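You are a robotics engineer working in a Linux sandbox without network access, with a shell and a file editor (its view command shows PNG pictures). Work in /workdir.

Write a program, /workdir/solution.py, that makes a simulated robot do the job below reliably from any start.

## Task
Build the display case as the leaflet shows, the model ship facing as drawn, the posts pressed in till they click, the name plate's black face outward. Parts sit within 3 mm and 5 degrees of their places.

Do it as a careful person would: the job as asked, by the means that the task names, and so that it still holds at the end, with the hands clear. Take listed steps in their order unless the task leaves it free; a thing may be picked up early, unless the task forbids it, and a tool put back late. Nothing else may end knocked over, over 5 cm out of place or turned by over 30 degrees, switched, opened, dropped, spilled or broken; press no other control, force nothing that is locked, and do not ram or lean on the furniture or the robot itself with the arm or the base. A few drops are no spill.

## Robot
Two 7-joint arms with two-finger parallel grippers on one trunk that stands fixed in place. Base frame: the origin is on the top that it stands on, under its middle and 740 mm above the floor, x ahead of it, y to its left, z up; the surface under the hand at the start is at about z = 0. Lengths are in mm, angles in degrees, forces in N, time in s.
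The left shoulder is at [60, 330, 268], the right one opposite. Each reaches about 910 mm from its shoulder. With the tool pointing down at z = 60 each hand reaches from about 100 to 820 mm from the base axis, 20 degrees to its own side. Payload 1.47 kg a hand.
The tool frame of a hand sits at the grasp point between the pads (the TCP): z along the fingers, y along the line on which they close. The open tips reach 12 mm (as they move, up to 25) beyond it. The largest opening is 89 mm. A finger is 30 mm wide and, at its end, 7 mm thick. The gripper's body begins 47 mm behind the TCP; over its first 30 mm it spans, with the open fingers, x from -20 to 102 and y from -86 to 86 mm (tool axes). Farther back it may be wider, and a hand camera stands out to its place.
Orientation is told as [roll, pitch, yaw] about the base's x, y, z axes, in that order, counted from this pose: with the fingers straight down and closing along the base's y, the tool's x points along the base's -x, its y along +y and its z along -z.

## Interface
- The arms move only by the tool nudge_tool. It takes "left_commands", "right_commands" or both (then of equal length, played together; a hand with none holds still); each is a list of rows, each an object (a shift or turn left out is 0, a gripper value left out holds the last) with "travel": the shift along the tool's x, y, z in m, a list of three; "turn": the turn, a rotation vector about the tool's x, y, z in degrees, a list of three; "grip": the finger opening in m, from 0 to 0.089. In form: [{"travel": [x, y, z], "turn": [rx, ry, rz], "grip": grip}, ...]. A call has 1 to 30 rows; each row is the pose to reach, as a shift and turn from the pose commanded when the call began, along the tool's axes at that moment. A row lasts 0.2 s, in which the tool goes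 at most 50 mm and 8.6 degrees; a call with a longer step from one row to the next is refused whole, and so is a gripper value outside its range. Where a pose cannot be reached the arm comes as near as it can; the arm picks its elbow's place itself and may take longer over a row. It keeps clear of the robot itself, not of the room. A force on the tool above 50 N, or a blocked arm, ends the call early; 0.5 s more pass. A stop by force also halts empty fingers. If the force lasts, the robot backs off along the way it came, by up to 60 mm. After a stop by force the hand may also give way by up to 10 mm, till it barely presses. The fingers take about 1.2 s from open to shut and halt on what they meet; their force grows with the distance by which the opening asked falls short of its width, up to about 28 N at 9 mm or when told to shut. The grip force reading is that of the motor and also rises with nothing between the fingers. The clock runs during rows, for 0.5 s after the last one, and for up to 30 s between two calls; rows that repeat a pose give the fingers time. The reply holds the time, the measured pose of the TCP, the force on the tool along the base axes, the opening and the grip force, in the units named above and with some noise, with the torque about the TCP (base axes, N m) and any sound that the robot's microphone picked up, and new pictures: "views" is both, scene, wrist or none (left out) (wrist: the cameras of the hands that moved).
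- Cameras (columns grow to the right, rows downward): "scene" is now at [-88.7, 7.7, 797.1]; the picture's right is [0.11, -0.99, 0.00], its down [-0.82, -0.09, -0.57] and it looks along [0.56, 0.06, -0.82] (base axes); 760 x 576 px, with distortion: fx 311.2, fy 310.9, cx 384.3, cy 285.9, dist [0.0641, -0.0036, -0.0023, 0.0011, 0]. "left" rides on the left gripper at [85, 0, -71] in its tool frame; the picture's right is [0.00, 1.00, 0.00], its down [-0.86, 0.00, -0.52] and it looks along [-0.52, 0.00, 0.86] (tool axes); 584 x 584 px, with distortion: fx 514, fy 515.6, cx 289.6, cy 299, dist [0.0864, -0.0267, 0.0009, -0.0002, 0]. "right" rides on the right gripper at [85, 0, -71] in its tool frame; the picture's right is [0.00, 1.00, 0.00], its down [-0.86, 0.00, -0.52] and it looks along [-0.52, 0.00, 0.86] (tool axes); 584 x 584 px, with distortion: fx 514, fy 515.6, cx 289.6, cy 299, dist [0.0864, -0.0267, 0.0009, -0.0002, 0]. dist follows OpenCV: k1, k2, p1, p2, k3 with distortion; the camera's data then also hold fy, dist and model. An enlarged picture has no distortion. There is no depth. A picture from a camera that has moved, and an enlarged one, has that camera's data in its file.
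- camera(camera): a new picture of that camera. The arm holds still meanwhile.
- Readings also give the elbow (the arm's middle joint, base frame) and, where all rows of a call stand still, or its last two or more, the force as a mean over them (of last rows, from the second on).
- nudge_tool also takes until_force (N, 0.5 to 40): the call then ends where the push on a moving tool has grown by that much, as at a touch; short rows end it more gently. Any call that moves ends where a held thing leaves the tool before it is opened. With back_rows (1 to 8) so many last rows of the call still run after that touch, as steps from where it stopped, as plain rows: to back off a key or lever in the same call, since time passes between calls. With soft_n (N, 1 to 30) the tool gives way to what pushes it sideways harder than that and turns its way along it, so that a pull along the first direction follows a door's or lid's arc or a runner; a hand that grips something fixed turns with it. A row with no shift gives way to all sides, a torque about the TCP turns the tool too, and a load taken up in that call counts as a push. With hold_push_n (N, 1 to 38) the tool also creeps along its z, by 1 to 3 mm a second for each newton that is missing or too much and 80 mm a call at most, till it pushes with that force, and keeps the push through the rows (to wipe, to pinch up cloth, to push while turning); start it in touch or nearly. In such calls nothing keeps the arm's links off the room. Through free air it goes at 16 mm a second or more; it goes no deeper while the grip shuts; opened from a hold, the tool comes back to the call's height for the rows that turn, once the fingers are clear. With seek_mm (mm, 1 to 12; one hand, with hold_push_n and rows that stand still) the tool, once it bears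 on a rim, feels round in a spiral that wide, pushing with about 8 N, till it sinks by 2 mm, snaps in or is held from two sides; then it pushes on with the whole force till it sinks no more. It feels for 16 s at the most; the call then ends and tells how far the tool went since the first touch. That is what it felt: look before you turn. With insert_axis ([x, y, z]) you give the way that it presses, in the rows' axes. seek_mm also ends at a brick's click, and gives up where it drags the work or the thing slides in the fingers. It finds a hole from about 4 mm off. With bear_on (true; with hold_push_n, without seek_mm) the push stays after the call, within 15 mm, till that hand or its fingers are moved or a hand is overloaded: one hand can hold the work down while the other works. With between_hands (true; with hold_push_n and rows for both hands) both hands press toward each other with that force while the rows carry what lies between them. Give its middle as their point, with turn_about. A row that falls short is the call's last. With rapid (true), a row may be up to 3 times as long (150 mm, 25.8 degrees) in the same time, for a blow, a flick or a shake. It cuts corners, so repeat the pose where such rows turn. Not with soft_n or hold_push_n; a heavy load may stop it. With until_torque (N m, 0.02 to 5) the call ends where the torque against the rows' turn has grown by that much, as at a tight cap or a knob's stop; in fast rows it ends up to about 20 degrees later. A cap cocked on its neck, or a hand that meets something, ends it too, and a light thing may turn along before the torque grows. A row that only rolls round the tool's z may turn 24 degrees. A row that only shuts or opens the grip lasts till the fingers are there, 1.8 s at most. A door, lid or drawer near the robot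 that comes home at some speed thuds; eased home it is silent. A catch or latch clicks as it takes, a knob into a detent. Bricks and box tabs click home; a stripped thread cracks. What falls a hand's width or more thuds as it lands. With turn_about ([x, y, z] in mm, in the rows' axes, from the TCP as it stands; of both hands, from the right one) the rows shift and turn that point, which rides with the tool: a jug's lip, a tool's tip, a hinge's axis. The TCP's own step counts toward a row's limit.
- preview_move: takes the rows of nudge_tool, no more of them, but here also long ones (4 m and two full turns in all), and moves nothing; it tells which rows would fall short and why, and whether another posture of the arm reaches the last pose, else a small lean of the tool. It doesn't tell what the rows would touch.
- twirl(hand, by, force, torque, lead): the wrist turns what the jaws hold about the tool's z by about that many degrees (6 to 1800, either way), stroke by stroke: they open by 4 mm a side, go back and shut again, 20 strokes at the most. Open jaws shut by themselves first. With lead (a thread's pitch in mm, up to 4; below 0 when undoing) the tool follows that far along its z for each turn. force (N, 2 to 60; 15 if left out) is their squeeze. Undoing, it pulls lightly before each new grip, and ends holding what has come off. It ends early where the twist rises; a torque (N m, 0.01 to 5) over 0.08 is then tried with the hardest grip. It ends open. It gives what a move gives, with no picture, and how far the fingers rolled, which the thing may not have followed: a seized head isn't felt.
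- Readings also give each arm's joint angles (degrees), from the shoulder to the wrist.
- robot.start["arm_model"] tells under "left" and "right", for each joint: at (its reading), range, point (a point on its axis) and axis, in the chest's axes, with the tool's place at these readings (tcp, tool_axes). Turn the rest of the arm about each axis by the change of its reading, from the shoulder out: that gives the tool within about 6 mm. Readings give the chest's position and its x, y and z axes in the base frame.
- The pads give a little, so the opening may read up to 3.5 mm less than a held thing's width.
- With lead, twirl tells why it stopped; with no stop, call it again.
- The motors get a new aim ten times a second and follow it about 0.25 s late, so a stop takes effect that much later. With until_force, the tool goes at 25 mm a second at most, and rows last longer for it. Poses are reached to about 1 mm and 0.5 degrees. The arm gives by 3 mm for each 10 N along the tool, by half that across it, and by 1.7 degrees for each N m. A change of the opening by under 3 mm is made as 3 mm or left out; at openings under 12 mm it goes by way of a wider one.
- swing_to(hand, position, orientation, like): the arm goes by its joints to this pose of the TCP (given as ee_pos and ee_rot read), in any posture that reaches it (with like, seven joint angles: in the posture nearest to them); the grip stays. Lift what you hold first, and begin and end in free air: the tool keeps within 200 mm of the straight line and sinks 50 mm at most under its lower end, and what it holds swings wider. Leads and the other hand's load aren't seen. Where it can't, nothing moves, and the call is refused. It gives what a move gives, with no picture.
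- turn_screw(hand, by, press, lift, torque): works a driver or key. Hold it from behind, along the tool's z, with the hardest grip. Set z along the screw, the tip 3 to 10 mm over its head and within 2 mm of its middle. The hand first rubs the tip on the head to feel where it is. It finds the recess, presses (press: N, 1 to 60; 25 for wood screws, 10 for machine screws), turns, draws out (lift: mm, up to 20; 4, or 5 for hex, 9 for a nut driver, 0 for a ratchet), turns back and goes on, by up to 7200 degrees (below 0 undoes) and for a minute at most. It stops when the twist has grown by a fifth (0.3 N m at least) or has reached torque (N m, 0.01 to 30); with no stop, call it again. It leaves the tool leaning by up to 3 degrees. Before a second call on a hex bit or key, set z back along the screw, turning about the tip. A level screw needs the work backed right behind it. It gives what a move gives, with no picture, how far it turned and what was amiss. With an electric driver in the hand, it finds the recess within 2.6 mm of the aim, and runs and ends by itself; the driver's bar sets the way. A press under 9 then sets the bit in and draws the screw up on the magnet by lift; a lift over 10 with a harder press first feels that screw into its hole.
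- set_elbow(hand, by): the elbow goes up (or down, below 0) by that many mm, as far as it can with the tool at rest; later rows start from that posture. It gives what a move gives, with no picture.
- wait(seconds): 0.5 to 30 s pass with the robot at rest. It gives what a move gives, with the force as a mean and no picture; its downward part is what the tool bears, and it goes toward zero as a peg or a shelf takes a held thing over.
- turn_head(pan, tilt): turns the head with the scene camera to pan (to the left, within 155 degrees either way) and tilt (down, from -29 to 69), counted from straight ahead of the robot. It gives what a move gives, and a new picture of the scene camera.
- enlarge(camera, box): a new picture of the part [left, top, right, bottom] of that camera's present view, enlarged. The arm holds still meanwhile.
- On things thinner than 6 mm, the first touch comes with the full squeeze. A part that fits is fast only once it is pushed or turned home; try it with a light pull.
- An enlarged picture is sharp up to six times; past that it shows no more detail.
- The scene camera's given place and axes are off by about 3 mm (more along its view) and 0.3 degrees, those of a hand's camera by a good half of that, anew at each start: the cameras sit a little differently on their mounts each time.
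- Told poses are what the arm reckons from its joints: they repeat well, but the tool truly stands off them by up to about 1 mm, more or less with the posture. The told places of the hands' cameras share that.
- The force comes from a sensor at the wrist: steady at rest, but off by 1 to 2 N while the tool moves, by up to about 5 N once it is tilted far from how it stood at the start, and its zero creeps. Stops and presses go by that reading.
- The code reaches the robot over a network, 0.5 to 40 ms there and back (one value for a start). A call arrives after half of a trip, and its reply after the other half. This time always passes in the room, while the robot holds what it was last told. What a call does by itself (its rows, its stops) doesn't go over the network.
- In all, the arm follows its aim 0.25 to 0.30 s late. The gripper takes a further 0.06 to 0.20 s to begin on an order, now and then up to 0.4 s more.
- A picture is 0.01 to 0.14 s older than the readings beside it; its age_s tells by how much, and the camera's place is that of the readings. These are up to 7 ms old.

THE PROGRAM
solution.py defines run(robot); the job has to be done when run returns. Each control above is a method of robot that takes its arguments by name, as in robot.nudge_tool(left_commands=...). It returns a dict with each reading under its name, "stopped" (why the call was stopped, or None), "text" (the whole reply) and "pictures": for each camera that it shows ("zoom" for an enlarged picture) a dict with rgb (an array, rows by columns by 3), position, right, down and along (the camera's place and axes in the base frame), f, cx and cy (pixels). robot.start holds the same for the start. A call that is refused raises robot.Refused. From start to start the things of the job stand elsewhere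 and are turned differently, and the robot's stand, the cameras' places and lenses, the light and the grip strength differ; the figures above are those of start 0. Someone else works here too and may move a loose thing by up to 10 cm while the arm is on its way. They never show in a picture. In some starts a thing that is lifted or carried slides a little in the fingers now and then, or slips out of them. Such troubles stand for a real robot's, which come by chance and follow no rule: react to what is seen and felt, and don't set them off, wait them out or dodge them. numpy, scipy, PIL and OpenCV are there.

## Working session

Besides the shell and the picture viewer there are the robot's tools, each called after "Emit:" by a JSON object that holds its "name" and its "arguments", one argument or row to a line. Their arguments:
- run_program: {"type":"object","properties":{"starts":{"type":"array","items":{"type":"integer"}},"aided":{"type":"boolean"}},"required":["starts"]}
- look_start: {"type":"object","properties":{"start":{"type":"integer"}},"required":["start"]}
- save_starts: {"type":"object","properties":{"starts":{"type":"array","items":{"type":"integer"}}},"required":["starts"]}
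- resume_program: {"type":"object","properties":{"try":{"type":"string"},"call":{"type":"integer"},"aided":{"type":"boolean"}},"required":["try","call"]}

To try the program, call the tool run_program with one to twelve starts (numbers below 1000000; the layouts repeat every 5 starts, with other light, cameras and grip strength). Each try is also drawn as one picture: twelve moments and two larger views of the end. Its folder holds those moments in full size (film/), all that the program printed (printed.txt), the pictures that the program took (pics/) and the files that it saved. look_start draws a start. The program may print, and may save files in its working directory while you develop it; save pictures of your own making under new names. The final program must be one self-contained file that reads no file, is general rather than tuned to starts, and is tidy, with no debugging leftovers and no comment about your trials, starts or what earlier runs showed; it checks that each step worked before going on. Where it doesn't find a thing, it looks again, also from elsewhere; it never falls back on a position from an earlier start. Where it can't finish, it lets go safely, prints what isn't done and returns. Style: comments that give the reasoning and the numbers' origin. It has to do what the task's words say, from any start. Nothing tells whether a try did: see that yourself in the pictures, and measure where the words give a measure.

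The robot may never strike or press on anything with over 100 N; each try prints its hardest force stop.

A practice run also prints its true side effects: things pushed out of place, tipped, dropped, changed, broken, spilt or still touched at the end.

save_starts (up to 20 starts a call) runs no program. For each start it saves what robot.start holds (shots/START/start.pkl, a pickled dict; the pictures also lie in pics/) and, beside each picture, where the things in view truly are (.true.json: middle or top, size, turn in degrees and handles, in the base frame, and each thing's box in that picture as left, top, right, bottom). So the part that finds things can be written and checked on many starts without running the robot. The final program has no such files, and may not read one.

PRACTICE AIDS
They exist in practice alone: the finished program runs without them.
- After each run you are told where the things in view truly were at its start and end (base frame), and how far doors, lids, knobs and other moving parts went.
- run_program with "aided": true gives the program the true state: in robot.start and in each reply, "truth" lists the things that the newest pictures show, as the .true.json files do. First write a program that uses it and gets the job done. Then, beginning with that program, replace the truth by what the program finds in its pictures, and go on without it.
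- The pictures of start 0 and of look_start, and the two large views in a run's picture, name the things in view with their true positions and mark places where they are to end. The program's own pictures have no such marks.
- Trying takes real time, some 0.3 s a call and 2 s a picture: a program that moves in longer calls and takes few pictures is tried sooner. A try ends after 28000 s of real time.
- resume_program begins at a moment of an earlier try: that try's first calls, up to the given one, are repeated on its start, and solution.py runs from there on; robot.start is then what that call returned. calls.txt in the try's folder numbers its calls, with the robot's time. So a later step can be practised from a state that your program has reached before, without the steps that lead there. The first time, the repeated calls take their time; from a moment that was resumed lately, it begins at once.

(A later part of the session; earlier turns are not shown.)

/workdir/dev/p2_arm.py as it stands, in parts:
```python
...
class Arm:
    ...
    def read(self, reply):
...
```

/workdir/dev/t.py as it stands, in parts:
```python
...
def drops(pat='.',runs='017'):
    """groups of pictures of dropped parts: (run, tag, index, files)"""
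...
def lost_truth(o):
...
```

```bash
cd /workdir; cat dev/p5_job.py dev/log.py dev/tail.py
```

```text
# ---------------------------------------------------------------- the job

SURE, DOUBTFUL, FAIR = 0.55, 0.42, 0.3      # support of a fit: beyond doubt, worth a wider search, the least that counts
ASIDE = [(0, 0), (0, 1.2), (0, -1.2), (1.2, 0), (-1.2, 0), (0, 2.4), (0, -2.4)]     # a mouth leads in from 1.2 mm off
PADS = pose((0, 0, 10))     # the middle of the pads' contact, about which a held part tips


def outlook(hand, point, height):
    """A pose at this height, turned like hand, that has the point in clear view.

    The camera sees from 2 degrees off the fingers' direction to 37, where the fingertips begin."""
    T = hand_down(0, 0, height, yaw_of(hand) + 180)
    eye, ray = apply(T, MOUNT[:3, 3]), T[:3, :3] @ turned((0, -22, 0)) @ UP
    return shifted(T, point - eye - ray * (point[2] - eye[2]) / ray[2])


class Builder:
    def __init__(self, robot):
        self.robot = robot
        self.arms = [Arm(robot, "left"), Arm(robot, "right")]
        self.arm = None         # the arm that is out over the table; the other one is parked
        self.plinth, self.post_tray, self.pane_tray, self.parts = make_kit()

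    @property
    def held(self):
        return next((part for part in self.parts if self.arm and part.holder is self.arm), None)

    # -- finding things

    def loaded_shape(self, thing):
        """The thing's shape, hidden where the parts that stand in it are in the way."""
        load = [np.sort(apply(part.local, box), axis=0) + [[-1.5], [1.5]]
                for part in self.parts if part.holder is thing for box in part.solids]

        def shape(eye):
            edges, solids = thing.shape(eye)
            return edges, solids + load
        return shape

    def floor(self, point):
        """The height of what a loose part stands on there: a tray's floor or the table."""
        for tray in (self.post_tray, self.pane_tray):
            if tray.T is not None and (np.abs(apply(inv(tray.T), point)[:2]) < tray.top[:2]).all():
                return 5.0
        return 0.0

    def settle(self, thing, view, T, span=20.0):
        """The best fit of a standing thing within span mm of T, and its support."""
        shape = self.loaded_shape(thing)
        if thing.holder is None:
            T = at_height(T, self.floor(T[:3, 3]) if isinstance(thing, Part) else 0.0)
        poses = [T @ upright(0, 0, 0, turn) for turn in (-1.6, -0.8, 0, 0.8, 1.6)]
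        fits = [fit([view], rough, shape, (2, 2, thing.give, 0, 0, 1), (3, 2, 1.5), lens=(0, 0, view.doubt, 0, 0, 0))[:2]
                for rough in (T, *sweep(view, poses, shape, span * np.eye(3)[:2]))]
        return max(fits, key=lambda found: found[1] - 0.008 * gap(found[0], T)[0])     # in doubt, the nearer one

    def search(self, thing, view, middle, radius):
        """Fits of a standing thing within radius of middle, as (pose, support, worth), the best first."""
        half_x, half_y, x, z = thing.top
        foot = self.floor(middle) if isinstance(thing, Part) else 0.0
        found = []
        for rough in rectangles(view, half_x, half_y, foot + z, middle, radius):
            ways = []
            for turn in (0, 180):
                T, support = self.settle(thing, view, rough @ upright(0, 0, 0, turn) @ pose((-x, 0, 0)), span=5)
                as_before = thing.T is not None and gap(T, thing.T)[1] < 45
                ways.append((T, support, likeness(view, T, thing.marks or thing.shape)[0] + 0.08 * as_before))
            T, support, marks = max(ways, key=lambda way: way[1] + 2 * way[2])
            found.append((T, support, support + marks))
        return sorted(found, key=lambda f: -f[2]) or [(pose(middle), 0.0, 0.0)]

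    def scene(self, close_on=None, radius=0.0):
        """The scene camera's picture, or the part of it that shows radius mm round a point."""
        view = View(self.robot.camera(camera="scene")["pictures"]["scene"])
        if close_on is None:
            return view
        size = np.array(view.rgb.shape[1::-1])
        # A box of under 130 pixels would be enlarged beyond what is sharp.
        half = np.clip(radius * view.f[0] / np.linalg.norm(close_on - view.eye) * 1.2, 65, size.min() / 2)
        middle = np.clip(view.pixels(close_on), half, size - half)
        box = [int(edge) for edge in (*(middle - half), *(middle + half))]
        return View(self.robot.enlarge(camera="scene", box=box)["pictures"]["zoom"])

    def survey(self, thing, middle, radius):
        """Find a thing with the scene camera, turning the head if the present view fails."""
        if self.arm:
            self.park(self.arm)
        size = np.hypot(*thing.top[:2])
        toward = np.degrees(np.arctan2(middle[1], middle[0]))
        for pan in (None, toward, toward + 30, toward - 30):
            if pan is not None:
                self.robot.turn_head(pan=float(pan), tilt=55.0)
            # A wide search is only rough, so each place that comes near the best gets an enlarged picture.
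            wide = self.search(thing, self.scene(middle if radius < 300 else None, radius + size), middle, radius)
            close = [self.search(thing, self.scene(T[:3, 3], size + 40), T[:3, 3], 25)[0]
                     for T, _, worth in wide if worth > wide[0][2] - 0.3]
            T, support, _ = max(close, key=lambda found: found[2])
            if support > DOUBTFUL:
                thing.holder, thing.local = None, T
                return
        raise Mishap(f"the {thing.name} is nowhere to be seen")

    def look(self):
        """A picture of the working hand's camera; a held part's pose is brought up to date by it."""
        view, part = self.arm.look(), self.held
        if part:
            self.follow(part, view)
            view.blockers += [(part.T, np.array(low) - 2, np.array(high) + 2) for low, high in part.solids]
        return view

    def follow(self, part, view):
        """Fit the held part: it may have slid down between the pads, or tipped about them."""
        if part.shape is None:
            return
        pads = raised(self.arm.T @ PADS, 0)
        spins = np.arange(-12, 12.1, 1.5) if part.name == "lid" else [0]        # the lid's knob is round

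        def fitted(T, reaches):
            # One picture tells little along its line of sight; what settles that is that things slide downward.
            freedom = (0.35, 0.5, 1.5, 0.3, 0.8, 2 if len(spins) > 1 else 0.3)
            T, support, _ = fit([view], T, part.shape, freedom, reaches, inv(T) @ pads)
            return T, support - 0.003 * sum(gap(T, part.T))

        T, support = fitted(part.T, (6, 4, 2.5, 1.5, 1.5))
        for aside, tips in ((2, np.arange(-9, 9.1, 1.0)), (15, np.arange(-24, 24.1, 1.5))):
            if support < (SURE if aside == 2 else DOUBTFUL):
                poses = [pads @ offset((0, 0, 9, 0, tip, 0)) @ upright(0, 0, 0, spin) @ inv(pads) @ part.T
                         for tip in tips for spin in (spins if aside == 2 else [0])]
                rough = sweep(view, poses, part.shape, (aside * pads[:3, 0], 17 * UP), count=6)
                T, support = max((T, support), *(fitted(R, (3, 2, 1.5, 1.5)) for R in rough), key=lambda f: f[1])
        if support > FAIR:
            part.local = inv(self.arm.T) @ T

    def locate(self, thing, hand, at, height):
        """Look at the thing from above, with its point at in clear view, and take its pose from that.

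        Someone may have moved it by 100 mm; then it is sought, and looked at anew."""
        for _ in range(5):
            self.travel(outlook(hand, apply(thing.T, at), height), height)
            view = self.look()
            T, support = self.settle(thing, view, thing.T)
            if support < SURE:
                T, support = max((T, support), self.search(thing, view, thing.T[:3, 3], 125)[0][:2], key=lambda f: f[1])
            if support < FAIR:
                self.survey(thing, thing.T[:3, 3], 200)
                continue
            moved, angle = gap(T, thing.T)
            thing.local = T
            if moved < 15 and angle < 10:
                return view
        raise Mishap(f"the {thing.name} is not seen clearly")

    def still_there(self, thing, view):
        """Whether a closer picture, which shows only a part of the thing, agrees with its pose."""
        shape = self.loaded_shape(thing)
        T, support, _ = fit([view], thing.T, shape, (0.3, 0.3, 0.3, 0, 0, 0.1), (3, 2, 1.5), trust=1.0)
        if support > SURE and gap(T, thing.T)[0] < 1.0:
            thing.local = at_height(T, thing.T[2, 3])
            return True
        return fit([view], thing.T, shape, (0.8, 0.8, 0.8, 0, 0, 0.2), (6, 4, 2.5), trust=1.0)[1] > FAIR

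    def calibrate(self):
        """Find the hand camera's true mount, which is off by up to 4 mm.

        The hand turns over the plinth: an error of the mount turns with it, the plinth does not."""
        arm, plinth = self.arm, self.plinth
        for _ in range(3):
            ahead = arm.bearing(plinth.T) + 180
            hands = [hand_down(*plinth.T[:2, 3], 200, ahead + turn) for turn in (-110, 0, 110)]
            views = [self.locate(plinth, hand, (0, 0, 22), 200) for hand in hands]
            T, support, fix = fit(views, plinth.T, self.loaded_shape(plinth), (30, 30, 0.1, 0.05, 0.05, 20),
                                  (14, 8, 5, 3, 2, 1.5), lens=(2, 2, 2, 0.2, 0.2, 0.2))
            if support > SURE:
                plinth.local = upright(*T[:2, 3], 0, yaw_of(T))
                arm.mount, arm.calibrated = arm.mount @ fix, True
                return
        raise Mishap(f"the {arm.side} hand's views of the plinth do not agree")

    # -- moving about

    def travel(self, T, height):
        """Go to T: straight if it is near, else up to height, across, and down."""
        arm = self.arm
        out, over = raised(arm.aim, height), raised(T, height)
        if np.linalg.norm((out - over)[:2, 3]) > 10 or gap(out, over)[1] > 8:
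            arm.go(out)
            arm.go(over)
        arm.go(T)

    def park(self, arm):
        """Out to the side, clear of the other arm and of the scene camera's view."""
        arm.go(raised(arm.aim, 200))
        T = hand_down(450, arm.sign * 420, 330, 180)
        if self.held and arm is self.arm:
            arm.go(at_height(arm.aim, max(arm.z, self.held.clear)))
            arm.go(T)
        else:
            self.swing(arm, T)

    @staticmethod
    def swing(arm, T):
        """A swing may sag by 50 mm, so it starts where the fingers would still clear the case."""
        arm.go(raised(arm.aim, 225))
        arm.swing(T)

    def plan(self, part):
        """The arm, the grasp and the seat: what is in easy reach, by the arm at work if it is near enough."""
        def cost(choice):
            arm, grasp, seat = choice
            ends = [part.T @ grasp, self.plinth.T @ seat @ grasp]
            poses = ends + [raised(T, part.clear) for T in ends]
            poses += [outlook(T, at, max(part.clear, 225)) for T, at in zip(ends, (part.T[:3, 3], self.plinth.T[:3, 3]))]
            reach = max(np.linalg.norm((T[:3, 3] - arm.shoulder)[:2]) for T in ends)
            twist = sum(abs(wrap(yaw_of(T) - arm.bearing(T))) for T in ends)
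            return 50 * max(12 - min(map(arm.ease, poses)), 0) + reach - 100 * (arm is self.arm) + twist / 10

        return min(((arm, grasp, seat) for arm in self.arms for grasp in part.grasps for seat in part.seats), key=cost)

    def take_turn(self, arm):
        if self.arm is not arm:
            if self.arm:
                self.park(self.arm)
            self.arm = arm
        if not arm.calibrated:
            self.calibrate()

    # -- the steps for one part

    def pick(self, part, grasp):
        arm, stand = self.arm, part.holder or part
        height = max(part.clear, 225)
        arm.grip(part.opening)
        self.swing(arm, outlook(part.T @ grasp, part.T[:3, 3], height))
        self.locate(stand, part.T @ grasp, (inv(stand.T) @ part.T)[:3, 3], height)
        self.travel(backed(part.T @ grasp, 45), part.clear)
        view = self.look()
        T = part.T
        if part.shape:
            if part.holder in (self.post_tray, self.pane_tray):
                view.blockers += [(stand.T, *rack) for rack in stand.shape(UP)[1]]
            T, support = self.settle(part, view, T, span=5)
            if support < FAIR:
                raise Mishap(f"the {part.name} is not where it was")
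        elif not self.still_there(stand, view):
            raise Mishap(f"the {stand.name} is not where it was")
        else:
            T = part.T
        if part.name == "name plate" and not self.black_face_shows(T, view):
            part.local = part.local @ upright(0, 0, 0, 180)
            raise Mishap("the name plate's black face is on the other side")
        G = T @ grasp
        arm.line(backed(G, 40))
        if arm.touch(G, 8) and gap(arm.T, G)[0] > 3:
            raise Mishap(f"the fingers met something on the way to the {part.name}")
        arm.grip(0)
        if abs(arm.width - part.width) > 2:
            raise Mishap(f"the fingers closed to {arm.width} mm, not on the {part.name}")
        # The pads centre the part and square it to them; only its place along them is as found.
        off = inv(arm.T) @ G
        part.holder, part.local = arm, offset((off[0, 3], 0, off[2, 3], 0, turn_of(off)[1], 0)) @ inv(grasp)
        arm.line(shifted(arm.aim, 20 * UP), step=8)

    @staticmethod
    def black_face_shows(T, view):
        """The label fills the plate's upper half. Brass has some 70 % more red than blue in the sum of both."""
        red, _, blue = view.colour(apply(T, [(x, -1.5, z) for x in range(-26, 27, 2) for z in (13, 15, 17, 19, 21)]))
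        return (red - blue) / (red + blue + 10) < 0.4

    def seated(self, part):
        """The hand's pose that has the held part in its seat; after each miss, a little to another side."""
        return self.plinth.T @ part.seat @ pose((*ASIDE[part.misses % len(ASIDE)], 0)) @ inv(part.local)

    def carry(self, part):
        """Bring the part to 4 mm over its seat's mouth."""
        arm = self.arm
        for _ in range(3):
            self.locate(self.plinth, self.seated(part), (0, 0, 22), max(part.clear, 225))
            # The leaning hand comes in along its fingers, under the lid's edge; 25 mm leave room for a slide.
            self.travel(backed(shifted(self.seated(part), UP * (part.depth + 4)), 25), part.clear)
            if self.still_there(self.plinth, self.look()):
                break
        arm.touch(shifted(self.seated(part), UP * (part.depth + 4)), 4)

    def insert(self, part):
        """Lower the part till it bears. One that lands on the mouth's bevel is led in by a firmer push."""
        arm, clicks = self.arm, self.arm.clicks
        enough = 4.0 if part.name == "post" else 2.5        # a post bears on its catch 1 to 2.5 mm over its seat

        def short():
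            return arm.z - self.seated(part)[2, 3]

        for force in (5, 8, 12) if part.shape else (5, 7):      # more would tip a pane, unseen, in the fingers
            if short() > enough:
                arm.touch(shifted(self.seated(part), -4 * UP), force, step=3)
        if short() > enough:
            self.look()     # it may only have slid in the fingers
        # A pane that went most of the way is in its grooves, and pressing on its top will tell the rest.
        if short() > (enough if part.shape else 35):
            part.misses += 1
            raise Mishap(f"the {part.name} stops {short():.0f} mm over its seat")
        part.down = abs(short()) < enough
        if part.name == "post":
            for force in (14, 18, 22):
                if arm.clicks == clicks:
                    arm.press(force)
            part.down = arm.clicks > clicks

    def release(self, part):
        arm = self.arm
        arm.grip(part.opening)
        part.holder, part.local, part.placed = self.plinth, part.seat, True
        arm.line(backed(arm.aim, 45), step=15)

    def press_home(self, part):
        """Press on the part's top with the shut fingertips, which also tells its height."""
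        arm, clicks = self.arm, self.arm.clicks
        top = 104 if part.name == "post" else 90
        T = hand_down(*apply(part.T, (0, 0, top + 25.1)), yaw_of(arm.aim) + 180)
        arm.go(at_height(arm.aim, T[2, 3] + 35))
        arm.grip(0)
        arm.go(shifted(T, 35 * UP))
        arm.touch(shifted(T, -4 * UP), 6)
        if part.name == "post":
            for force in (16, 22, 30):
                if arm.clicks == clicks:
                    arm.press(force)
        over = arm.z - T[2, 3]
        arm.line(shifted(arm.aim, 20 * UP), step=15)
        if abs(over) > 2.5:
            raise Mishap(f"the {part.name} does not go home")
        part.down = True

    def inspect(self, part):
        """See that a part sits in its seat (the task allows 3 mm and 5 degrees); if not, it is to be taken again."""
        for plinth_moved in (False, True):
            view = self.locate(self.plinth, self.arm.aim, (0, 0, 22), 225) if plinth_moved else self.look()
            T = self.settle(part, view, part.T, span=12)[0]
            T, support, _ = fit([view], T, part.shape, (2, 2, 1, 1, 1, 2), (3, 2, 1.5))
            far, angle = gap(T, part.T)
            if support > FAIR and far < 2.5 and angle < 4:
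                return
        part.placed = False
        raise Mishap(f"the {part.name} is not seen in its seat")

    def fit_in(self, part):
        if not part.placed:
            if not self.held:
                arm, grasp, part.seat = self.plan(part)
                self.take_turn(arm)
                self.pick(part, grasp)
            self.carry(part)
            self.insert(part)
            self.release(part)
        if not part.down:
            self.press_home(part)
        if part.name in ("ship", "lid", "name plate"):
            self.inspect(part)

    def recover(self, part):
        """Get into a state from which the part can be tried again."""
        arm = self.arm
        if self.held and abs(arm.width - part.width) < 2:
            arm.go(shifted(arm.aim, UP * min(part.depth + 5, max(part.clear - arm.z, 0))), step=10)
            return
        if self.held:
            last = part.T
            rack, place = part.home
            if rack is None:
                part.holder, part.local = None, upright(*last[:2, 3], 0, yaw_of(last))
            elif np.linalg.norm((last - rack.T @ place)[:2, 3]) < 5:
                part.holder, part.local = part.home
            else:
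                arm.grip(part.opening)
                self.look()
                part.holder = None
                self.park(arm)
                self.scene(last[:3, 3] * (1, 1, 0), 300)
                raise Mishap("lost")
        if arm:
            arm.grip(part.opening)
            arm.go(raised(arm.aim, part.clear))

    def build(self):
        for arm in self.arms:
            arm.go(at_height(arm.aim, 340))     # over the leaflet, which is 265 mm high
            self.park(arm)
        for thing in (self.plinth, self.post_tray, self.pane_tray):
            self.survey(thing, np.array([480.0, 0, 0]), 650)
        for part in self.parts:
            if part.T is None:
                self.survey(part, self.post_tray.T[:3, 3], 220)
        # Each hand that has work to do is calibrated while the plinth is bare; the first to work goes last.
        needed = [self.plan(part)[0] for part in self.parts]
        for arm in sorted(set(needed), key=needed.index, reverse=True):
            self.take_turn(arm)
        for part in self.parts:
            for tries_left in reversed(range(9)):
                try:
                    self.fit_in(part)
                    break
                except Mishap as mishap:
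                    print(f"{part.name}: {mishap}")
                    if not tries_left:
                        raise
                    self.recover(part)
        self.park(self.arm)


def run(robot):
    builder = Builder(robot)
    try:
        builder.build()
    except Mishap as mishap:
        print("Not done:", mishap)


import pickle, time
class Spy:
    """development wrapper: logs every call"""
    def __init__(s, r): s.r=r; s.start=r.start; s.Refused=r.Refused; s.n=0; s.tag=''; s.f=open('log.txt','w'); s.last=r.start
    def __getattr__(s, k):
        fn=getattr(s.r,k)
        def call(**kw):
            s.n+=1
            d=fn(**kw); s.last=d
            h=kw.get('hand') or ('left' if 'left_commands' in kw else 'right' if 'right_commands' in kw else kw.get('camera'))
            if h in('left','right'): s.h=h
            h=getattr(s,'h','left')
            o={a:b for a,b in kw.items() if not a.endswith('commands') and a not in('like','position','orientation')}
            rows=kw.get(h+'_commands')
            ex=''
            if rows: ex=' n=%d %s g=%s'%(len(rows),np.round(np.array(rows[-1]['travel'])*1000,1).tolist(),rows[-1].get('grip'))
            known=('t:','left_','right_','chest','head pan')
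            extra=[l for l in d['text'].split('\n') if not l.startswith(known+("stops so far","stopped in")) and "joints allow" not in l and l!="taken" and 'times; it has' not in l]
            if h+'_ee_pos' in d:
                s.f.write('%d t=%.1f %s %s %s%s | p=%s r=%s F=%s M=%s w=%s gf=%s q=%s %s %s\n'%(s.n,d['t'],k[:5],h[0],o or '',ex,d[h+'_ee_pos'],d[h+'_ee_rot'],d[h+'_contact_force'],d[h+'_torque'],d[h+'_grip_width'],d[h+'_grip_force'],[int(x) for x in d[h+'_joint angles']],d['stopped'] or '',extra or ''))
            else: s.f.write('%d %s %s %s\n'%(s.n,k,o,extra or ''))
            s.f.flush()
            return d
        return call
    def note(s,*a): s.tag=str(a[0]); s.f.write('# '+' '.join(str(x) for x in a)+'\n'); s.f.flush()
def save(name, pic, **kw):
    p={k:v for k,v in pic.items() if k!='rgb'}; p.update(kw)
    pickle.dump(p, open(name+'.pk','wb')); cv2.imwrite(name+'.png', pic['rgb'][:,:,::-1])
def true(d, name):
    return [upright(t['centre'][0],t['centre'][1],t['foot_top_z'][0],t['yaw']) for t in d['truth'] if t['name']==name]
def six(T): return np.round(np.r_[T[:3,3],turn_of(T)],2).tolist()

# ======== development logging, not part of the final program
def _dev():
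    import functools
    S={}
    def note(*a): S['r'].note(*a)
    def rem(*a): S['r'].f.write('#  '+' '.join(str(x) for x in a)+'\n')
    def wrapm(cls,name,before=None,after=None):
        if not hasattr(cls,name): return
        fn=getattr(cls,name)
        def w(self,*a,**k):
            if before: before(self,*a,**k)
            r=fn(self,*a,**k)
            if after: after(r,self,*a,**k)
            return r
        setattr(cls,name,w)
    B=Builder
    for n in ('pick','carry','insert','press_home','inspect','recover','survey','find_lost','stand_up','set_down'):
        wrapm(B,n,lambda s,p,*a,n=n,**k: note(n+' '+p.name))
    wrapm(B,'calibrate',lambda s: note('cal'),lambda r,s: rem('caled',six(inv(MOUNT)@s.arm.mount),six(s.plinth.T)))
    def looked(v,A):
        R=S['r']; save('v%03d'%R.n,list(R.last['pictures'].values())[0],T=A.T,w=A.width,cam=v.T,truth=R.last.get('truth'),tag=R.tag,
                       world={p.name+str(i):p.T for i,p in enumerate([S['b'].plinth,S['b'].post_tray,S['b'].pane_tray,*S['b'].parts])})
    wrapm(Arm,'look',None,looked)
    def scened(v,s,*a,**k): R=S['r']; save('s%03d'%R.n,list(R.last['pictures'].values())[0],truth=R.last.get('truth'),tag=R.tag)
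    wrapm(B,'scene',None,scened)
    wrapm(B,'search',None,lambda r,s,t,*a: rem('SEARCH',t.name,np.round(np.array(six(r[0][0]))[[0,1,5]]).tolist(),' '.join('%.2f/%.2f'%x[1:] for x in r)))
    def settled(r,s,t,v,T,span=20):
        if __import__('sys')._getframe(2).f_code.co_name!='search': rem('settle',t.name,np.round(np.array(six(inv(T)@r[0]))[[0,1,2,5]],1).tolist(),'%.2f'%r[1])
    wrapm(B,'settle',None,settled)
    def fb(s,p,v): S['H']=p.local; S['fits']=[]
    def fa(r,s,p,v):
        if p.shape: rem('follow',p.name,np.round(p.local[:3,3]-S['H'][:3,3],1).tolist(),np.round(turn_of(p.local@inv(S['H'])),1).tolist(),'%.2f'%S['fits'][0],'best %.2f'%max(S['fits']))
    wrapm(B,'follow',fb,fa)
    global fit
    f0=fit
    def f1(*a,**k):
        r=f0(*a,**k); S.setdefault('fits',[]).append(r[1]); import sys; c=sys._getframe(1).f_code.co_name
        if c in('still_there','pick','inspect','calibrate','refine'): rem('fit',c,np.round(six(inv(a[1])@r[0]),1).tolist(),'%.2f'%r[1])
        return r
    fit=f1
    wrapm(B,'insert',None,lambda r,s,p: rem('short %.1f'%(s.arm.z-s.seated(p)[2,3])))
    wrapm(B,'__init__',None,lambda r,s,*a: S.__setitem__('b',s))
    wrapm(B,'recover',lambda s,p,*a: rem('MISHAP',__import__('sys').exc_info()[1]))
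    global run
    r0=run
    def run(robot):
        S['r']=Spy(robot); t=time.process_time(); r0(S['r']); rem('cpu %.0f'%(time.process_time()-t))
_dev()
```

```bash
cd /workdir; cat dev/h.py dev/x2.py dev/t.py; cat /tmp/h1.py; cat dev/sm dev/lg; ls runs
```

```text
def coarse_flow(view, blur, known):
    level = cv2.GaussianBlur(np.log(view.rgb + 20), (0, 0), 1.0)
    dx, dy = (cv2.Sobel(level, -1, *d) / 8 for d in ((1, 0), (0, 1)))
    flow = np.dstack([(dx * dx - dy * dy).mean(2), (2 * dx * dy).mean(2)])
    flow = cv2.GaussianBlur(flow, (0, 0), 1.0)
    size = np.linalg.norm(flow, axis=2, keepdims=True) + 1e-12
    flow = flow / size * size / (size + KF ** 2)
    return cv2.GaussianBlur(flow * known[..., None], (0, 0), blur)
KF=0.008
def unexplained(view, known):
    mask = np.ones(view.rgb.shape[:2], np.float32)
    for T, shape in known:
        for a, b in shape(apply(inv(T), view.eye))[0]:
            uv = view.pixels(apply(T, np.linspace(a, b, 6)))
            cv2.polylines(mask, [np.int32(np.round(uv))], False, 0, 7)
    return mask

def hunt(views, edges, attitudes, middle, radius, known, cell=3.0, count=30):
    ends = np.array(edges)
    centre = (ends.min((0, 1)) + ends.max((0, 1))) / 2
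    pad = int(np.linalg.norm(ends - centre, axis=2).max() / cell) + 1
    n, levels = int(radius / cell), int(25 / cell) + 1
    xy = np.arange(-n - pad, n + pad + 1) * cell
    grid = np.stack(np.meshgrid(xy + middle[0], xy + middle[1], np.arange(levels + 2 * pad) * cell, indexing="ij"), -1)
    points = grid.reshape(len(xy), -1, 3)
    field, seen = 0, 1.0
    for view in views:
        ray = points - view.eye
        far = np.linalg.norm(ray, axis=-1, keepdims=True)
        v = np.cross(ray, view.T[:3, 0]); v /= np.linalg.norm(v, axis=-1, keepdims=True)
        u = np.cross(v, ray / far)
        shown = view.shows(points)
        flow = view.sample(view.pixels(points), coarse_flow(view, 0.45 * cell * view.f[0] / np.linalg.norm(middle - view.eye), unexplained(view, known))) * shown[..., None]
        outer = lambda a, b: (a[..., :, None] * b[..., None, :]).reshape(*a.shape[:-1], 9).astype(np.float32)
        field = field + flow[..., :1] * (outer(v, v) - outer(u, u)) - 2 * flow[..., 1:] * outer(u, v)
        seen = seen + shown
    field = np.float32(field / seen[..., None]).reshape(*grid.shape[:3], 9).transpose(3, 2, 0, 1).copy()
    found = []
    for R in attitudes:
        lying = (ends - centre) @ R.T
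        lowest = lying[..., 2].min()
        score, along, k = 0, {}, 0
        for a, b in lying:
            length = np.linalg.norm(b - a)
            d = np.outer(b - a, b - a).ravel() / length ** 2
            key = tuple(d.round(2))
            if key not in along:
                along[key] = np.tensordot(np.float32(d), field[:levels + int(np.ptp(lying[..., 2]) / cell) + 1], 1)
            m = int(np.clip(length / cell / 2, 1, 10))
            for p in a + (b - a) * (np.arange(m)[:, None] + 0.5) / m:
                i, j, h = np.round((p - (0, 0, lowest)) / cell).astype(int) + (pad, pad, 0)
                score = score + along[key][h:h + levels, i:i + 2 * n + 1, j:j + 2 * n + 1]; k += 1
        h, i, j = np.unravel_index(score.argmax(), score.shape)
        found.append((score[h, i, j] / k, pose(grid[i + pad, j + pad, h] - lowest * UP - R @ centre, R)))
    found.sort(key=lambda f: -f[0]); best = []
    for s, T in found:
        if len(best) < count and all(np.linalg.norm(apply(T, centre) - apply(B, centre)) > 3 * cell or gap(T, B)[1] > 20 for _, B in best): best.append((s, T))
    return best

def pane_shape(half):
    return lambda eye: (box_edges(*boxed(half, 1.5, 0, 90), eye, outline_only=True), [])
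def rect(hx,z0,z1,y=0): return ring([(-hx,y,z0),(hx,y,z0),(hx,y,z1),(-hx,y,z1)])
def atts(yaws, tilts): return [turned((0,0,a))@turned((0,b,0))@turned((t,0,0)) for a in yaws for t,b in tilts]
def model(name):
    if name=='post': return post_shape,[(a,b) for e in ((99,99,200),(-99,-99,-200)) for a,b in box_edges(*boxed(7,7,12,103),np.array(e))]+[(a,b) for e in ((99,99,200),(-99,-99,-200)) for a,b in box_edges(*boxed(5,5,0,12),np.array(e))], atts(range(0,360,5),[(t,0) for t in (0,8,18,30,42,54,66,78,90,102)]),52
    if name=='ship': return ship_shape,ship_shape(np.array((-200.,0,300)))[0],[turned((0,0,a))@turned((0,b,0)) for a in range(0,360,8) for b in (0,49)],30
    if name=='lid': return lid_shape,lid_shape(np.array((0.,0,300)))[0],atts(range(0,180,4),[(0,0),(8,0),(-8,0),(0,8),(0,-8)]),15
    if name=='name plate': return plate_shape,rect(30,0,24),atts(range(0,360,8),[(t,b) for t in (0,30,60,90) for b in (0,-15,15)]),12
    h=38.5 if 'narrow' in name else 58.5
    return pane_shape(h),rect(h,0,90),atts(range(0,360,5),[(0,0),(10,0),(20,0),(30,0),(42,0),(54,0)]+[(t,b) for t in (66,78,90) for b in (0,-10,10)]),45
def world_known(p,o):
    K=[]; th=[B.plinth,B.post_tray,B.pane_tray,*B.parts]
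    for i,t in enumerate(th):
        T=p['world'][t.name+str(i)]
        if i==o[2]+3 or T is None: continue
        if i>3 and t.name!='lid' and abs(T[2,3]-8)>2: continue
        K.append((T,t.shape or model(t.name)[0]))
    return K
B=Builder.__new__(Builder); B.plinth,B.post_tray,B.pane_tray,B.parts=make_kit()

# ---- experiment: drop parts on purpose and photograph them
def _x2():
    def build(self):
        R=self.robot; rng=np.random.default_rng(int(abs(R.start['pictures']['scene']['position'][0])*1000)+int(R.start['pictures']['scene']['rgb'].sum()%9973))
        for arm in self.arms:
            arm.go(at_height(arm.aim, 340)); self.park(arm)
        for thing in (self.plinth, self.post_tray, self.pane_tray): self.survey(thing, np.array([480.0, 0, 0]), 650)
        for part in self.parts:
            if part.T is None: self.survey(part, self.post_tray.T[:3, 3], 220)
        needed = [self.plan(part)[0] for part in self.parts]
        for arm in sorted(set(needed), key=needed.index, reverse=True): self.take_turn(arm)
        P=self.parts; j=5+rng.integers(4)
        todo=[(P[0],'drop'),(P[1+rng.integers(2)],'drop'),(P[3+rng.integers(2)],'drop')]+[(P[k],'dump') for k in range(5,j)]+[(P[j],'drop'),(P[10],'drop')]
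        if rng.random()<0.35: todo.insert(0,(P[9],'drop'))
        nd=0
        for part,what in todo:
            try:
                arm,grasp,part.seat=self.plan(part); self.take_turn(arm); self.pick(part,grasp)
                h=rng.uniform(10,120)
                if what=='dump':
                    arm.go(raised(arm.aim,230)); spot=[(400,-480),(250,-520),(540,-470)][nd] if self.pane_tray.T[1,3]<-50 else [(450,-130),(600,0),(330,-260)][nd]; nd+=1
                    if arm.side=='left' and self.pane_tray.T[1,3]<-50: spot=self.plinth.T[:2,3]+rng.normal(0,30,2)
                    arm.go(hand_down(*spot,230,yaw_of(arm.aim)+180+rng.uniform(-40,40)))
                else: arm.go(shifted(arm.aim,np.r_[rng.normal(0,1.5,2),h]))
                arm.grip(min(part.width+8,85)); at=part.T[:3,3]*(1,1,0); part.holder,part.local=None,upright(*at,0)
                arm.go(raised(arm.aim,260)); arm.grip(89); R.note('lost %s %d %s h=%.0f'%(part.name,P.index(part),what,h))
                for turn in (-110,0,110):
                    arm.go(outlook(hand_down(0,0,0,arm.bearing(pose(at))+180+turn),at+UP*10,260)); self.look()
            except Mishap as m:
                print(part.name,m); self.arm.grip(70); part.holder=None; part.local=np.eye(4); self.arm.go(raised(self.arm.aim,260))
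    Builder.build=build
_x2()
import sys,glob,pickle,json,time
sys.path.insert(0,"/workdir/dev")
for f in ('p1_geom','p2_arm','p3_see','p4_parts','p5_job'):
    try: exec(open(f'/workdir/dev/{f}.py').read())
    except FileNotFoundError: pass
np.set_printoptions(precision=2,suppress=True,linewidth=160)
def ld(f):
    if f.endswith('.png'): f=f[:-4]
    try: p=pickle.load(open(f+'.pk','rb'))
    except FileNotFoundError:
        try: return pickle.load(open(f+'.pkl','rb'))
        except FileNotFoundError: p={k:(np.array(v) if isinstance(v,list) else v) for k,v in json.load(open(f+'.json')).items()}
    p['rgb']=cv2.imread(f+'.png')[:,:,::-1].copy(); return p
def six(T): return np.r_[T[:3,3],turn_of(T)]
def draw(view,T,shape,k=2,im=None,crop=None,col=(0,255,255)):
    if im is None: im=cv2.resize(np.clip(view.rgb[:,:,::-1],0,255).astype(np.uint8),None,fx=k,fy=k,interpolation=cv2.INTER_CUBIC)
    pts,al=edge_points(view,T,shape)
    if len(pts)==0: return im
    uv,n,s=edge_match(view,T,pts,al,1.5); p=view.pixels(apply(T,pts)); ok=(np.abs(((uv-p)*n).sum(1))<0.9)&(s>FAINT)
    for q,o in zip((p+0.5)*k-0.5,ok): cv2.circle(im,tuple(int(x) for x in np.round(q*16)),14,col if o else (0,0,255),-1,cv2.LINE_AA,4)
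    if crop is not None:
        lo=np.maximum(p.min(0)-crop,0)*k; hi=(p.max(0)+crop)*k; im=im[int(lo[1]):int(hi[1]),int(lo[0]):int(hi[0])]
    return im
def resid(views,T,shape,reach=2.5):
    """mean miss in mm for each model edge"""
    for view in views:
        eye=apply(inv(T),view.eye); edges,sol=shape(eye)
        for a,b in edges:
            pts,al=edge_points(view,T,lambda e:([(a,b)],sol))
            if len(pts)<2: continue
            uv,n,s=edge_match(view,T,pts,al,reach); p=view.pixels(apply(T,pts)); m=((uv-p)*n).sum(1)
            g=np.array([((view.pixels(apply(T,pts+e*.1))-p)*n).sum(1).mean()/.1 for e in np.eye(3)])
            k=np.argmax(np.abs(g[:2])); print(a,b,'n',len(pts),'d%s %.2f'%('xy'[k],np.median(m)/g[k]),'dz %.1f'%(np.median(m)/g[2]),'s %.3f sd %.2f'%(np.median(s),m.std()))
def tile(ims,out,cols,size):
    o=[]
    for i in ims:
        k=min(size[0]/i.shape[1],size[1]/i.shape[0]); j=cv2.resize(i,None,fx=k,fy=k,interpolation=cv2.INTER_AREA if k<1 else cv2.INTER_CUBIC)
        c=np.zeros((size[1],size[0],3),np.uint8); j=j[:size[1],:size[0]]; c[:j.shape[0],:j.shape[1]]=j; o.append(c)
    while len(o)%cols: o.append(o[0]*0)
    cv2.imwrite(out,np.vstack([np.hstack(o[i:i+cols]) for i in range(0,len(o),cols)]))
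def pv(v): return dict(position=v.T[:3,3],right=v.T[:3,0],down=v.T[:3,1],along=v.T[:3,2],f=v.f[0],fy=v.f[1],cx=v.centre[0],cy=v.centre[1],dist=v.dist,rgb=np.clip(v.rgb,0,255).astype(np.uint8))
def ray(v,uv):
    x=(np.array(uv,float)-v.centre)/v.f
    if v.dist is not None: x=cv2.undistortPoints(np.array([[uv]],float),np.array([[v.f[0],0,v.centre[0]],[0,v.f[1],v.centre[1]],[0,0,1]]),np.array(v.dist))[0,0]
    return v.T[:3,:3]@np.r_[x,1]
def tri(pairs):
    A=np.zeros((3,3)); b=np.zeros(3)
    for v,uv in pairs:
        d=ray(v,uv); d/=np.linalg.norm(d); M=np.eye(3)-np.outer(d,d); A+=M; b+=M@v.eye
    return np.linalg.solve(A,b)
def onz(v,uv,z):
    d=ray(v,uv); return v.eye+d*(z-v.eye[2])/d[2]
def shots(run,pat):
    """saved wrist pictures of a run whose tag matches"""
    out=[]
    for f in sorted(glob.glob(f'/workdir/runs/{run}/v*.pk')):
        p=pickle.load(open(f,'rb'))
        if re.search(pat,p['tag']): out.append(f[:-3])
    return out
def truths(p,name): return [upright(t['centre'][0],t['centre'][1],t['foot_top_z'][0],t['yaw']) for t in p['truth'] or [] if t['name']==name]
def bgr(p): return p['rgb'][:,:,::-1].copy()
def wv(f):
    p=ld(f); v=View(p)
    v.T=v.T@p['fix'] if 'fix' in p else p['cam']
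    v.blockers=fingers(p['T'],p['w']); return p,v
def near(p,name,to=None):
    ts=truths(p,name); to=p['T'][:3,3] if to is None else to
    return min(ts,key=lambda T:np.linalg.norm(T[:2,3]-to[:2])) if ts else None
def survey(items,shape,reach=2.0,minn=3):
    """per model edge: least-squares shift across it, over many (view,T)"""
    acc={}
    for view,T in items:
        edges,sol=shape(apply(inv(T),view.eye))
        for a,b in edges:
            pts,al=edge_points(view,T,lambda e:([(a,b)],sol))
            if len(pts)<2: continue
            uv,n,s=edge_match(view,T,pts,al,reach); p=view.pixels(apply(T,pts)); m=((uv-p)*n).sum(1)
            g=np.array([((view.pixels(apply(T,pts+e*.1))-p)*n).sum(1).mean()/.1 for e in np.eye(3)])
            acc.setdefault(tuple(np.round(np.r_[a,b],1)),[]).append((g,np.median(m),np.median(s)))
    for k,l in sorted(acc.items()):
        if len(l)<minn: continue
        G=np.array([x[0] for x in l]); m=np.array([x[1] for x in l]); w=np.ones(len(m))
        for i in range(5):
            d=np.linalg.solve(G.T@(G*w[:,None])+np.eye(3)*.3,G.T@(w*m)); r=m-G@d; w=1/(1+(r/.5)**2)
        print(' '.join('%g'%x for x in k[:3]),'|',' '.join('%g'%x for x in k[3:]),' n',len(l),'d',d.round(1),'r %.1f s %.3f'%(np.median(np.abs(r)),np.median([x[2] for x in l])))
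RUNS=['011_start%d'%i for i in range(5,11)]+['010_start%d'%i for i in (1,2,3,4)]
def start_truth(n):
    out=[]
    for k in (n%5,n%5+5,n%5+10,n%5+15):
        for c in ('scene','left','right'):
            j=json.load(open(f'/workdir/shots/{k}/pics/000_{c}.true.json')); out+=j if isinstance(j,list) else j.get('things',j.get('truth'))
    return {'truth':out}
def load(p):
    th=[B.plinth,B.post_tray,B.pane_tray,*B.parts]
    W=[p['world'][t.name+str(i)] for i,t in enumerate(th)]
    for t,T in zip(th[:3],W): t.local=T
    for t,T in zip(th[3:],W[3:]):
        t.holder,t.local=None,T
        if T is None: continue
        for h in th[:3]:
            L=inv(h.T)@T
            if (np.abs(L[:2,3])<h.top[:2]).all() and T[2,3]<(110 if t.name=='lid' else 23) and not (h is not B.plinth and t.name in('ship','lid')): t.holder,t.local=h,L

def drops(pat='.',runs='017'):
    """groups of pictures of dropped parts: (run, tag, index, files)"""
    out=[]
    for d in sorted(glob.glob(f'/workdir/runs/{runs}_*')):
        cur=None
        for l in open(d+'/log.txt'):
            if l.startswith('# ') and not l.startswith('#  '):
                cur=None; m=re.match(r'# lost (.*) (\d+) (\w+) h=(\d+)',l)
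                if m and re.search(pat,l): cur=[d.split('/')[-1],m.group(1),int(m.group(2)),m.group(3),int(m.group(4)),[]]; out.append(cur)
            elif cur and ' camera ' in l: cur[-1].append('%s/v%03d'%(d,int(l.split()[0])))
    return [o for o in out if o[-1]]
TN={'ship':'model ship','post':'corner post','lid':'case lid'}
def lost_truth(o):
    best=None
    for f in o[-1]:
        p=pickle.load(open(f+'.pk','rb')); at=[W for n,W in p['world'].items() if n==o[1]+str(o[2]+3)][0][:3,3]
        for t in p['truth']:
            if t['name']==TN.get(o[1],o[1]):
                k=np.linalg.norm(np.array(t['centre'][:2])-at[:2])-(60 if t['tilt']>5 and o[3]=='drop' else 0)
                if best is None or k<best[0]: best=(k,t,at)
    return best and best[1:]
exec(open('/workdir/dev/t.py').read()); exec(open('/workdir/dev/h.py').read())
for o in drops(sys.argv[1]):
    lt=lost_truth(o)
    if not lt or lt[0]['centre'][2]<0 or len(o[-1])<3: continue
    t,at=lt; pv_=[wv(f) for f in o[-1]]; views=[v for p,v in pv_]
    shape,edges,A,zc=model(o[1]); t0=time.time()
    H=hunt(views,edges,A,at,105,world_known(pv_[0][0],o)); t1=time.time()-t0
    err=[np.linalg.norm(apply(T,(0,0,zc))-t['centre']) for s,T in H]; tl=[np.degrees(np.arccos(T[2,2])) for s,T in H]
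    ok=[i for i in range(len(H)) if err[i]<12 and min(abs(tl[i]-t['tilt']),abs(180-tl[i]-t['tilt']))<15]
    print(o[0][9:],o[1],'tilt',t['tilt'],'%.0fs'%t1,'top %.3f e%.0f'%(H[0][0],err[0]),'| first ok',ok and '#%d %.3f e%.0f tilt %.0f'%(ok[0],H[ok[0]][0],err[ok[0]],tl[ok[0]]),flush=True)
#!/usr/bin/env python3
"""summary of runs: mishaps, low supports, slides"""
import sys,re,glob
for d in sorted(sum((glob.glob('/workdir/runs/'+a+'*') for a in sys.argv[1:]),[])):
    out=[];tag='';n=0;low={}
    try: L=open(d+'/log.txt').read().split('\n')
    except FileNotFoundError: print(d,'no log'); continue
    for l in L:
        if not l.startswith('#'):
            if l: n=l.split()[0]
            continue
        if not l.startswith('#  '): tag=l[2:]; continue
        w=l.split()
        if w[1]=='MISHAP': out.append(f'  @{n} {tag}: {l[10:150]}')
        if w[1] in('settle','fit','follow') and tag!='cal':
            s=float(w[-1]); k=w[1]+' '+w[2]; low[k]=min(low.get(k,9),s)
            v=[float(x) for x in re.findall(r'\[([^]]*)\]',l)[0].split(',')]
            if w[1]=='follow' and max(map(abs,v))>1.5: out.append(f'  @{n} slide {l[10:]}')
            if w[1]=='fit' and w[2]=='inspect' and max(map(abs,v))>1.2: out.append(f'  @{n} {tag} {l[7:]}')
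        if w[1]=='short' and (float(w[2])>3 or float(w[2])<-2): out.append(f'  @{n} {tag} short {w[2]}')
    print(d.split('/')[-1],n,'calls; low:',' '.join(f'{k}={v:.2f}' for k,v in low.items() if v<.55)); print('\n'.join(out[:14]))
#!/bin/bash
# compact log: dev/lg RUN 'regex'
sed -E 's/ t=[0-9.]+//; s/ q=\[[^]]*\]//; s/stopped in row [0-9]+ \([a-z]+ hand\): the force on the tool changed by as much as was asked; the commanded pose now lies on the row.s line, as far along as the tool got/TOUCH/; s/, /,/g; s/ g=None//; s/nudge //; s/np.float64//g' $1/log.txt | grep -E "${2:-.}" | cut -c1-${3:-260}
002_start1
003_start0
004_start0
004_start1
004_start2
004_start3
004_start4
005_start0
006_start0
007_start0
008_start0
009_start0
010_start1
010_start2
010_start3
010_start4
011_start10
011_start5
011_start6
011_start7
011_start8
011_start9
012_start11
012_start12
013_start11
013_start12
013_start13
013_start14
013_start15
014_start11
014_start12
014_start13
014_start14
014_start15
015_start12
015_start13
015_start16
015_start17
015_start18
015_start19
015_start20
015_start21
015_start22
015_start23
016_start24
016_start25
016_start26
016_start27
016_start28
016_start29
016_start30
016_start31
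016_start32
016_start33
016_start34
016_start35
017_start0
017_start1
017_start2
017_start3
017_start4
017_start5
017_start6
017_start7
```

```bash
cd /workdir; ls runs/016_start25 | head -30; ls runs/016_start25/film; cat runs/016_start25/printed.txt | head -30; ls start0/pics; cat > /tmp/d1.py <<'E'
exec(open('/workdir/dev/t.py').read())
for o in drops('.'):
    lt=lost_truth(o)
    if lt:
        t,at=lt; print(o[0][9:],o[1],o[2],o[3],'h',o[4],len(o[-1]),'c',np.round(t['centre']),'tilt',t['tilt'],'yaw',round(t['yaw']),'d',np.round(np.array(t['centre'][:2])-at[:2]),t['foot_top_z'])
    else: print(o[:5],'none')
E
python3 /tmp/d1.py
```

```text
calls.txt
film
film.png
log.txt
pics
printed.txt
s006.pk
s006.png
s008.pk
s008.png
s009.pk
s009.png
s011.pk
s011.png
s012.pk
s012.png
s014.pk
s014.png
s016.pk
s016.png
s018.pk
s018.png
s020.pk
s020.png
s022.pk
s022.png
s024.pk
s024.png
s428.pk
s428.png
00_0s.png
01_22s.png
02_42s.png
03_83s.png
04_119s.png
05_167s.png
06_209s.png
07_289s.png
08_399s.png
09_499s.png
10_587s.png
11_629s.png
narrow pane: stopped in row 6 (right hand): the held thing left the tool; the commanded pose is now the measured one
lid: the lid is not where it was
name plate: stopped in row 6 (right hand): the held thing left the tool; the commanded pose is now the measured one
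Not done: lost
000_left.json
000_left.png
000_right.json
000_right.png
000_scene.json
000_scene.png
0 ship 0 drop h 67 3 c [544. 296.  35.] tilt 49 yaw 91 d [-0. 39.] [-14.0, 84.0]
0 post 1 drop h 13 3 c [337. 199.  60.] tilt 0 yaw 87 d [0. 0.] [8.0, 112.0]
0 post 4 drop h 102 3 c [336. 354.  27.] tilt 90 yaw 60 d [-11.  12.] [20.0, 34.0]
0 star backdrop 5 dump h 83 3 c [ 437. -509.    2.] tilt 90 yaw 53 d [ 37. -29.] [0.0, 3.0]
0 narrow pane 7 drop h 17 3 c [ 488. -212.   53.] tilt 0 yaw 93 d [ 0. -1.] [8.0, 98.0]
0 name plate 10 drop h 27 3 c [ 531. -209.   20.] tilt 0 yaw 93 d [-0. -0.] [8.0, 32.0]
1 ship 0 drop h 101 1 c [696. 302.  35.] tilt 0 yaw 48 d [-0.  1.] [5.0, 65.0]
1 post 2 drop h 19 3 c [574. 390.  24.] tilt 91 yaw 113 d [ 43. -29.] [16.0, 32.0]
1 post 3 drop h 108 3 c [609. 427.  24.] tilt 91 yaw 46 d [ 46. -32.] [16.0, 32.0]
1 star backdrop 5 dump h 22 3 c [ 520. -182. -738.] tilt 90 yaw 54 d [ 70. -53.] [-740.0, -737.0]
1 narrow pane 6 dump h 16 3 c [ 558.   33. -738.] tilt 90 yaw 52 d [-42.  33.] [-740.0, -737.0]
1 narrow pane 7 dump h 23 1 c [ 306. -219. -738.] tilt 90 yaw 34 d [-24.  41.] [-740.0, -737.0]
1 wide pane 8 drop h 47 3 c [228.  27.  53.] tilt 3 yaw 56 d [-2.  0.] [8.0, 98.0]
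1 name plate 10 drop h 62 3 c [337. -46.  20.] tilt 0 yaw 56 d [1. 1.] [8.0, 32.0]
2 ship 0 drop h 120 3 c [525. 403.  35.] tilt 49 yaw 91 d [-1. 40.] [-14.0, 84.0]
2 post 1 drop h 79 3 c [365. 265.  12.] tilt 90 yaw -166 d [ 47. -28.] [5.0, 19.0]
2 post 3 drop h 56 3 c [343. 468.  16.] tilt 86 yaw -91 d [23. 82.] [4.0, 27.0]
2 star backdrop 5 drop h 18 3 c [ 352. -103.   53.] tilt 3 yaw 91 d [1. 0.] [8.0, 98.0]
2 name plate 10 drop h 100 3 c [ 596.    4. -738.] tilt 90 yaw -166 d [ 75. 103.] [-740.0, -737.0]
3 lid 9 drop h 60 3 c [438. 263.  20.] tilt 0 yaw 90 d [-0. -1.] [5.0, 35.0]
3 ship 0 drop h 116 3 c [543. 262.  35.] tilt 0 yaw 89 d [0. 3.] [5.0, 65.0]
3 post 1 drop h 107 3 c [341. 221.  72.] tilt 8 yaw 89 d [-1. 30.] [20.0, 125.0]
3 post 3 drop h 66 3 c [286. 299.  16.] tilt 101 yaw 19 d [-58.  10.] [-1.0, 33.0]
3 star backdrop 5 dump h 39 3 c [ 400. -480.   45.] tilt 0 yaw 119 d [-0.  1.] [0.0, 90.0]
3 narrow pane 7 dump h 39 3 c [ 490. -459.    2.] tilt 90 yaw 79 d [-49.  10.] [0.0, 3.0]
3 wide pane 8 drop h 94 3 c [ 332. -199.   15.] tilt 108 yaw 88 d [-73.   5.] [0.0, 31.0]
3 name plate 10 drop h 112 3 c [ 538. -224.   17.] tilt 90 yaw 101 d [  7. -15.] [15.0, 18.0]
4 ship 0 drop h 85 3 c [522. 249.  35.] tilt 0 yaw 86 d [1. 1.] [5.0, 65.0]
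4 post 1 drop h 106 3 c [311. 193.  60.] tilt 0 yaw 86 d [-1. -1.] [8.0, 112.0]
4 post 3 drop h 37 3 c [254. 324.   7.] tilt 90 yaw 126 d [-65.  36.] [0.0, 14.0]
4 star backdrop 5 drop h 21 3 c [ 359. -216.   53.] tilt 0 yaw 86 d [-0.  1.] [8.0, 98.0]
4 name plate 10 drop h 77 3 c [ 530. -229.   20.] tilt 0 yaw 86 d [ 0. -2.] [8.0, 32.0]
5 ship 0 drop h 67 3 c [547. 296.  35.] tilt 49 yaw 91 d [ 1. 38.] [-14.0, 84.0]
5 post 1 drop h 20 3 c [298. 204.  46.] tilt 62 yaw 86 d [-40.   3.] [14.0, 77.0]
5 post 3 drop h 46 3 c [343. 295.  60.] tilt 0 yaw 87 d [0. 0.] [8.0, 112.0]
5 star backdrop 5 dump h 31 3 c [ 358. -500.    2.] tilt 90 yaw 115 d [-41. -19.] [0.0, 3.0]
5 narrow pane 7 drop h 98 3 c [ 523. -214.   32.] tilt 77 yaw 88 d [36.  2.] [20.0, 44.0]
6 ship 0 drop h 31 1 c [722. 324.  35.] tilt 49 yaw 47 d [21. 24.] [-14.0, 84.0]
6 post 1 drop h 32 3 c [442. 346.   7.] tilt 90 yaw 65 d [-58. -39.] [0.0, 14.0]
6 post 3 drop h 81 3 c [573. 480.  62.] tilt 33 yaw 43 d [10. 27.] [13.0, 111.0]
6 star backdrop 5 dump h 11 3 c [1078.  167. -738.] tilt 90 yaw 13 d [627. 296.] [-740.0, -737.0]
6 narrow pane 6 drop h 24 3 c [268.  -1.  66.] tilt 0 yaw 56 d [ 2. -1.] [21.0, 111.0]
6 name plate 10 drop h 72 3 c [332. -46.  17.] tilt 90 yaw 53 d [-4.  3.] [15.0, 18.0]
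7 lid 9 drop h 67 3 c [420. 361.  20.] tilt 0 yaw 89 d [ 1. -0.] [5.0, 35.0]
7 ship 0 drop h 22 3 c [524. 364.  35.] tilt 0 yaw 89 d [1. 2.] [5.0, 65.0]
7 post 1 drop h 21 3 c [323. 283.  72.] tilt 0 yaw 94 d [ 1. -7.] [20.0, 124.0]
7 post 3 drop h 28 3 c [323. 388.  60.] tilt 0 yaw 91 d [-0.  1.] [8.0, 112.0]
7 star backdrop 5 drop h 56 3 c [ 372. -102.   58.] tilt 30 yaw 91 d [24. -1.] [19.0, 98.0]
7 name plate 10 drop h 30 3 c [ 522. -100.   20.] tilt 0 yaw 91 d [ 0. -3.] [8.0, 32.0]
```

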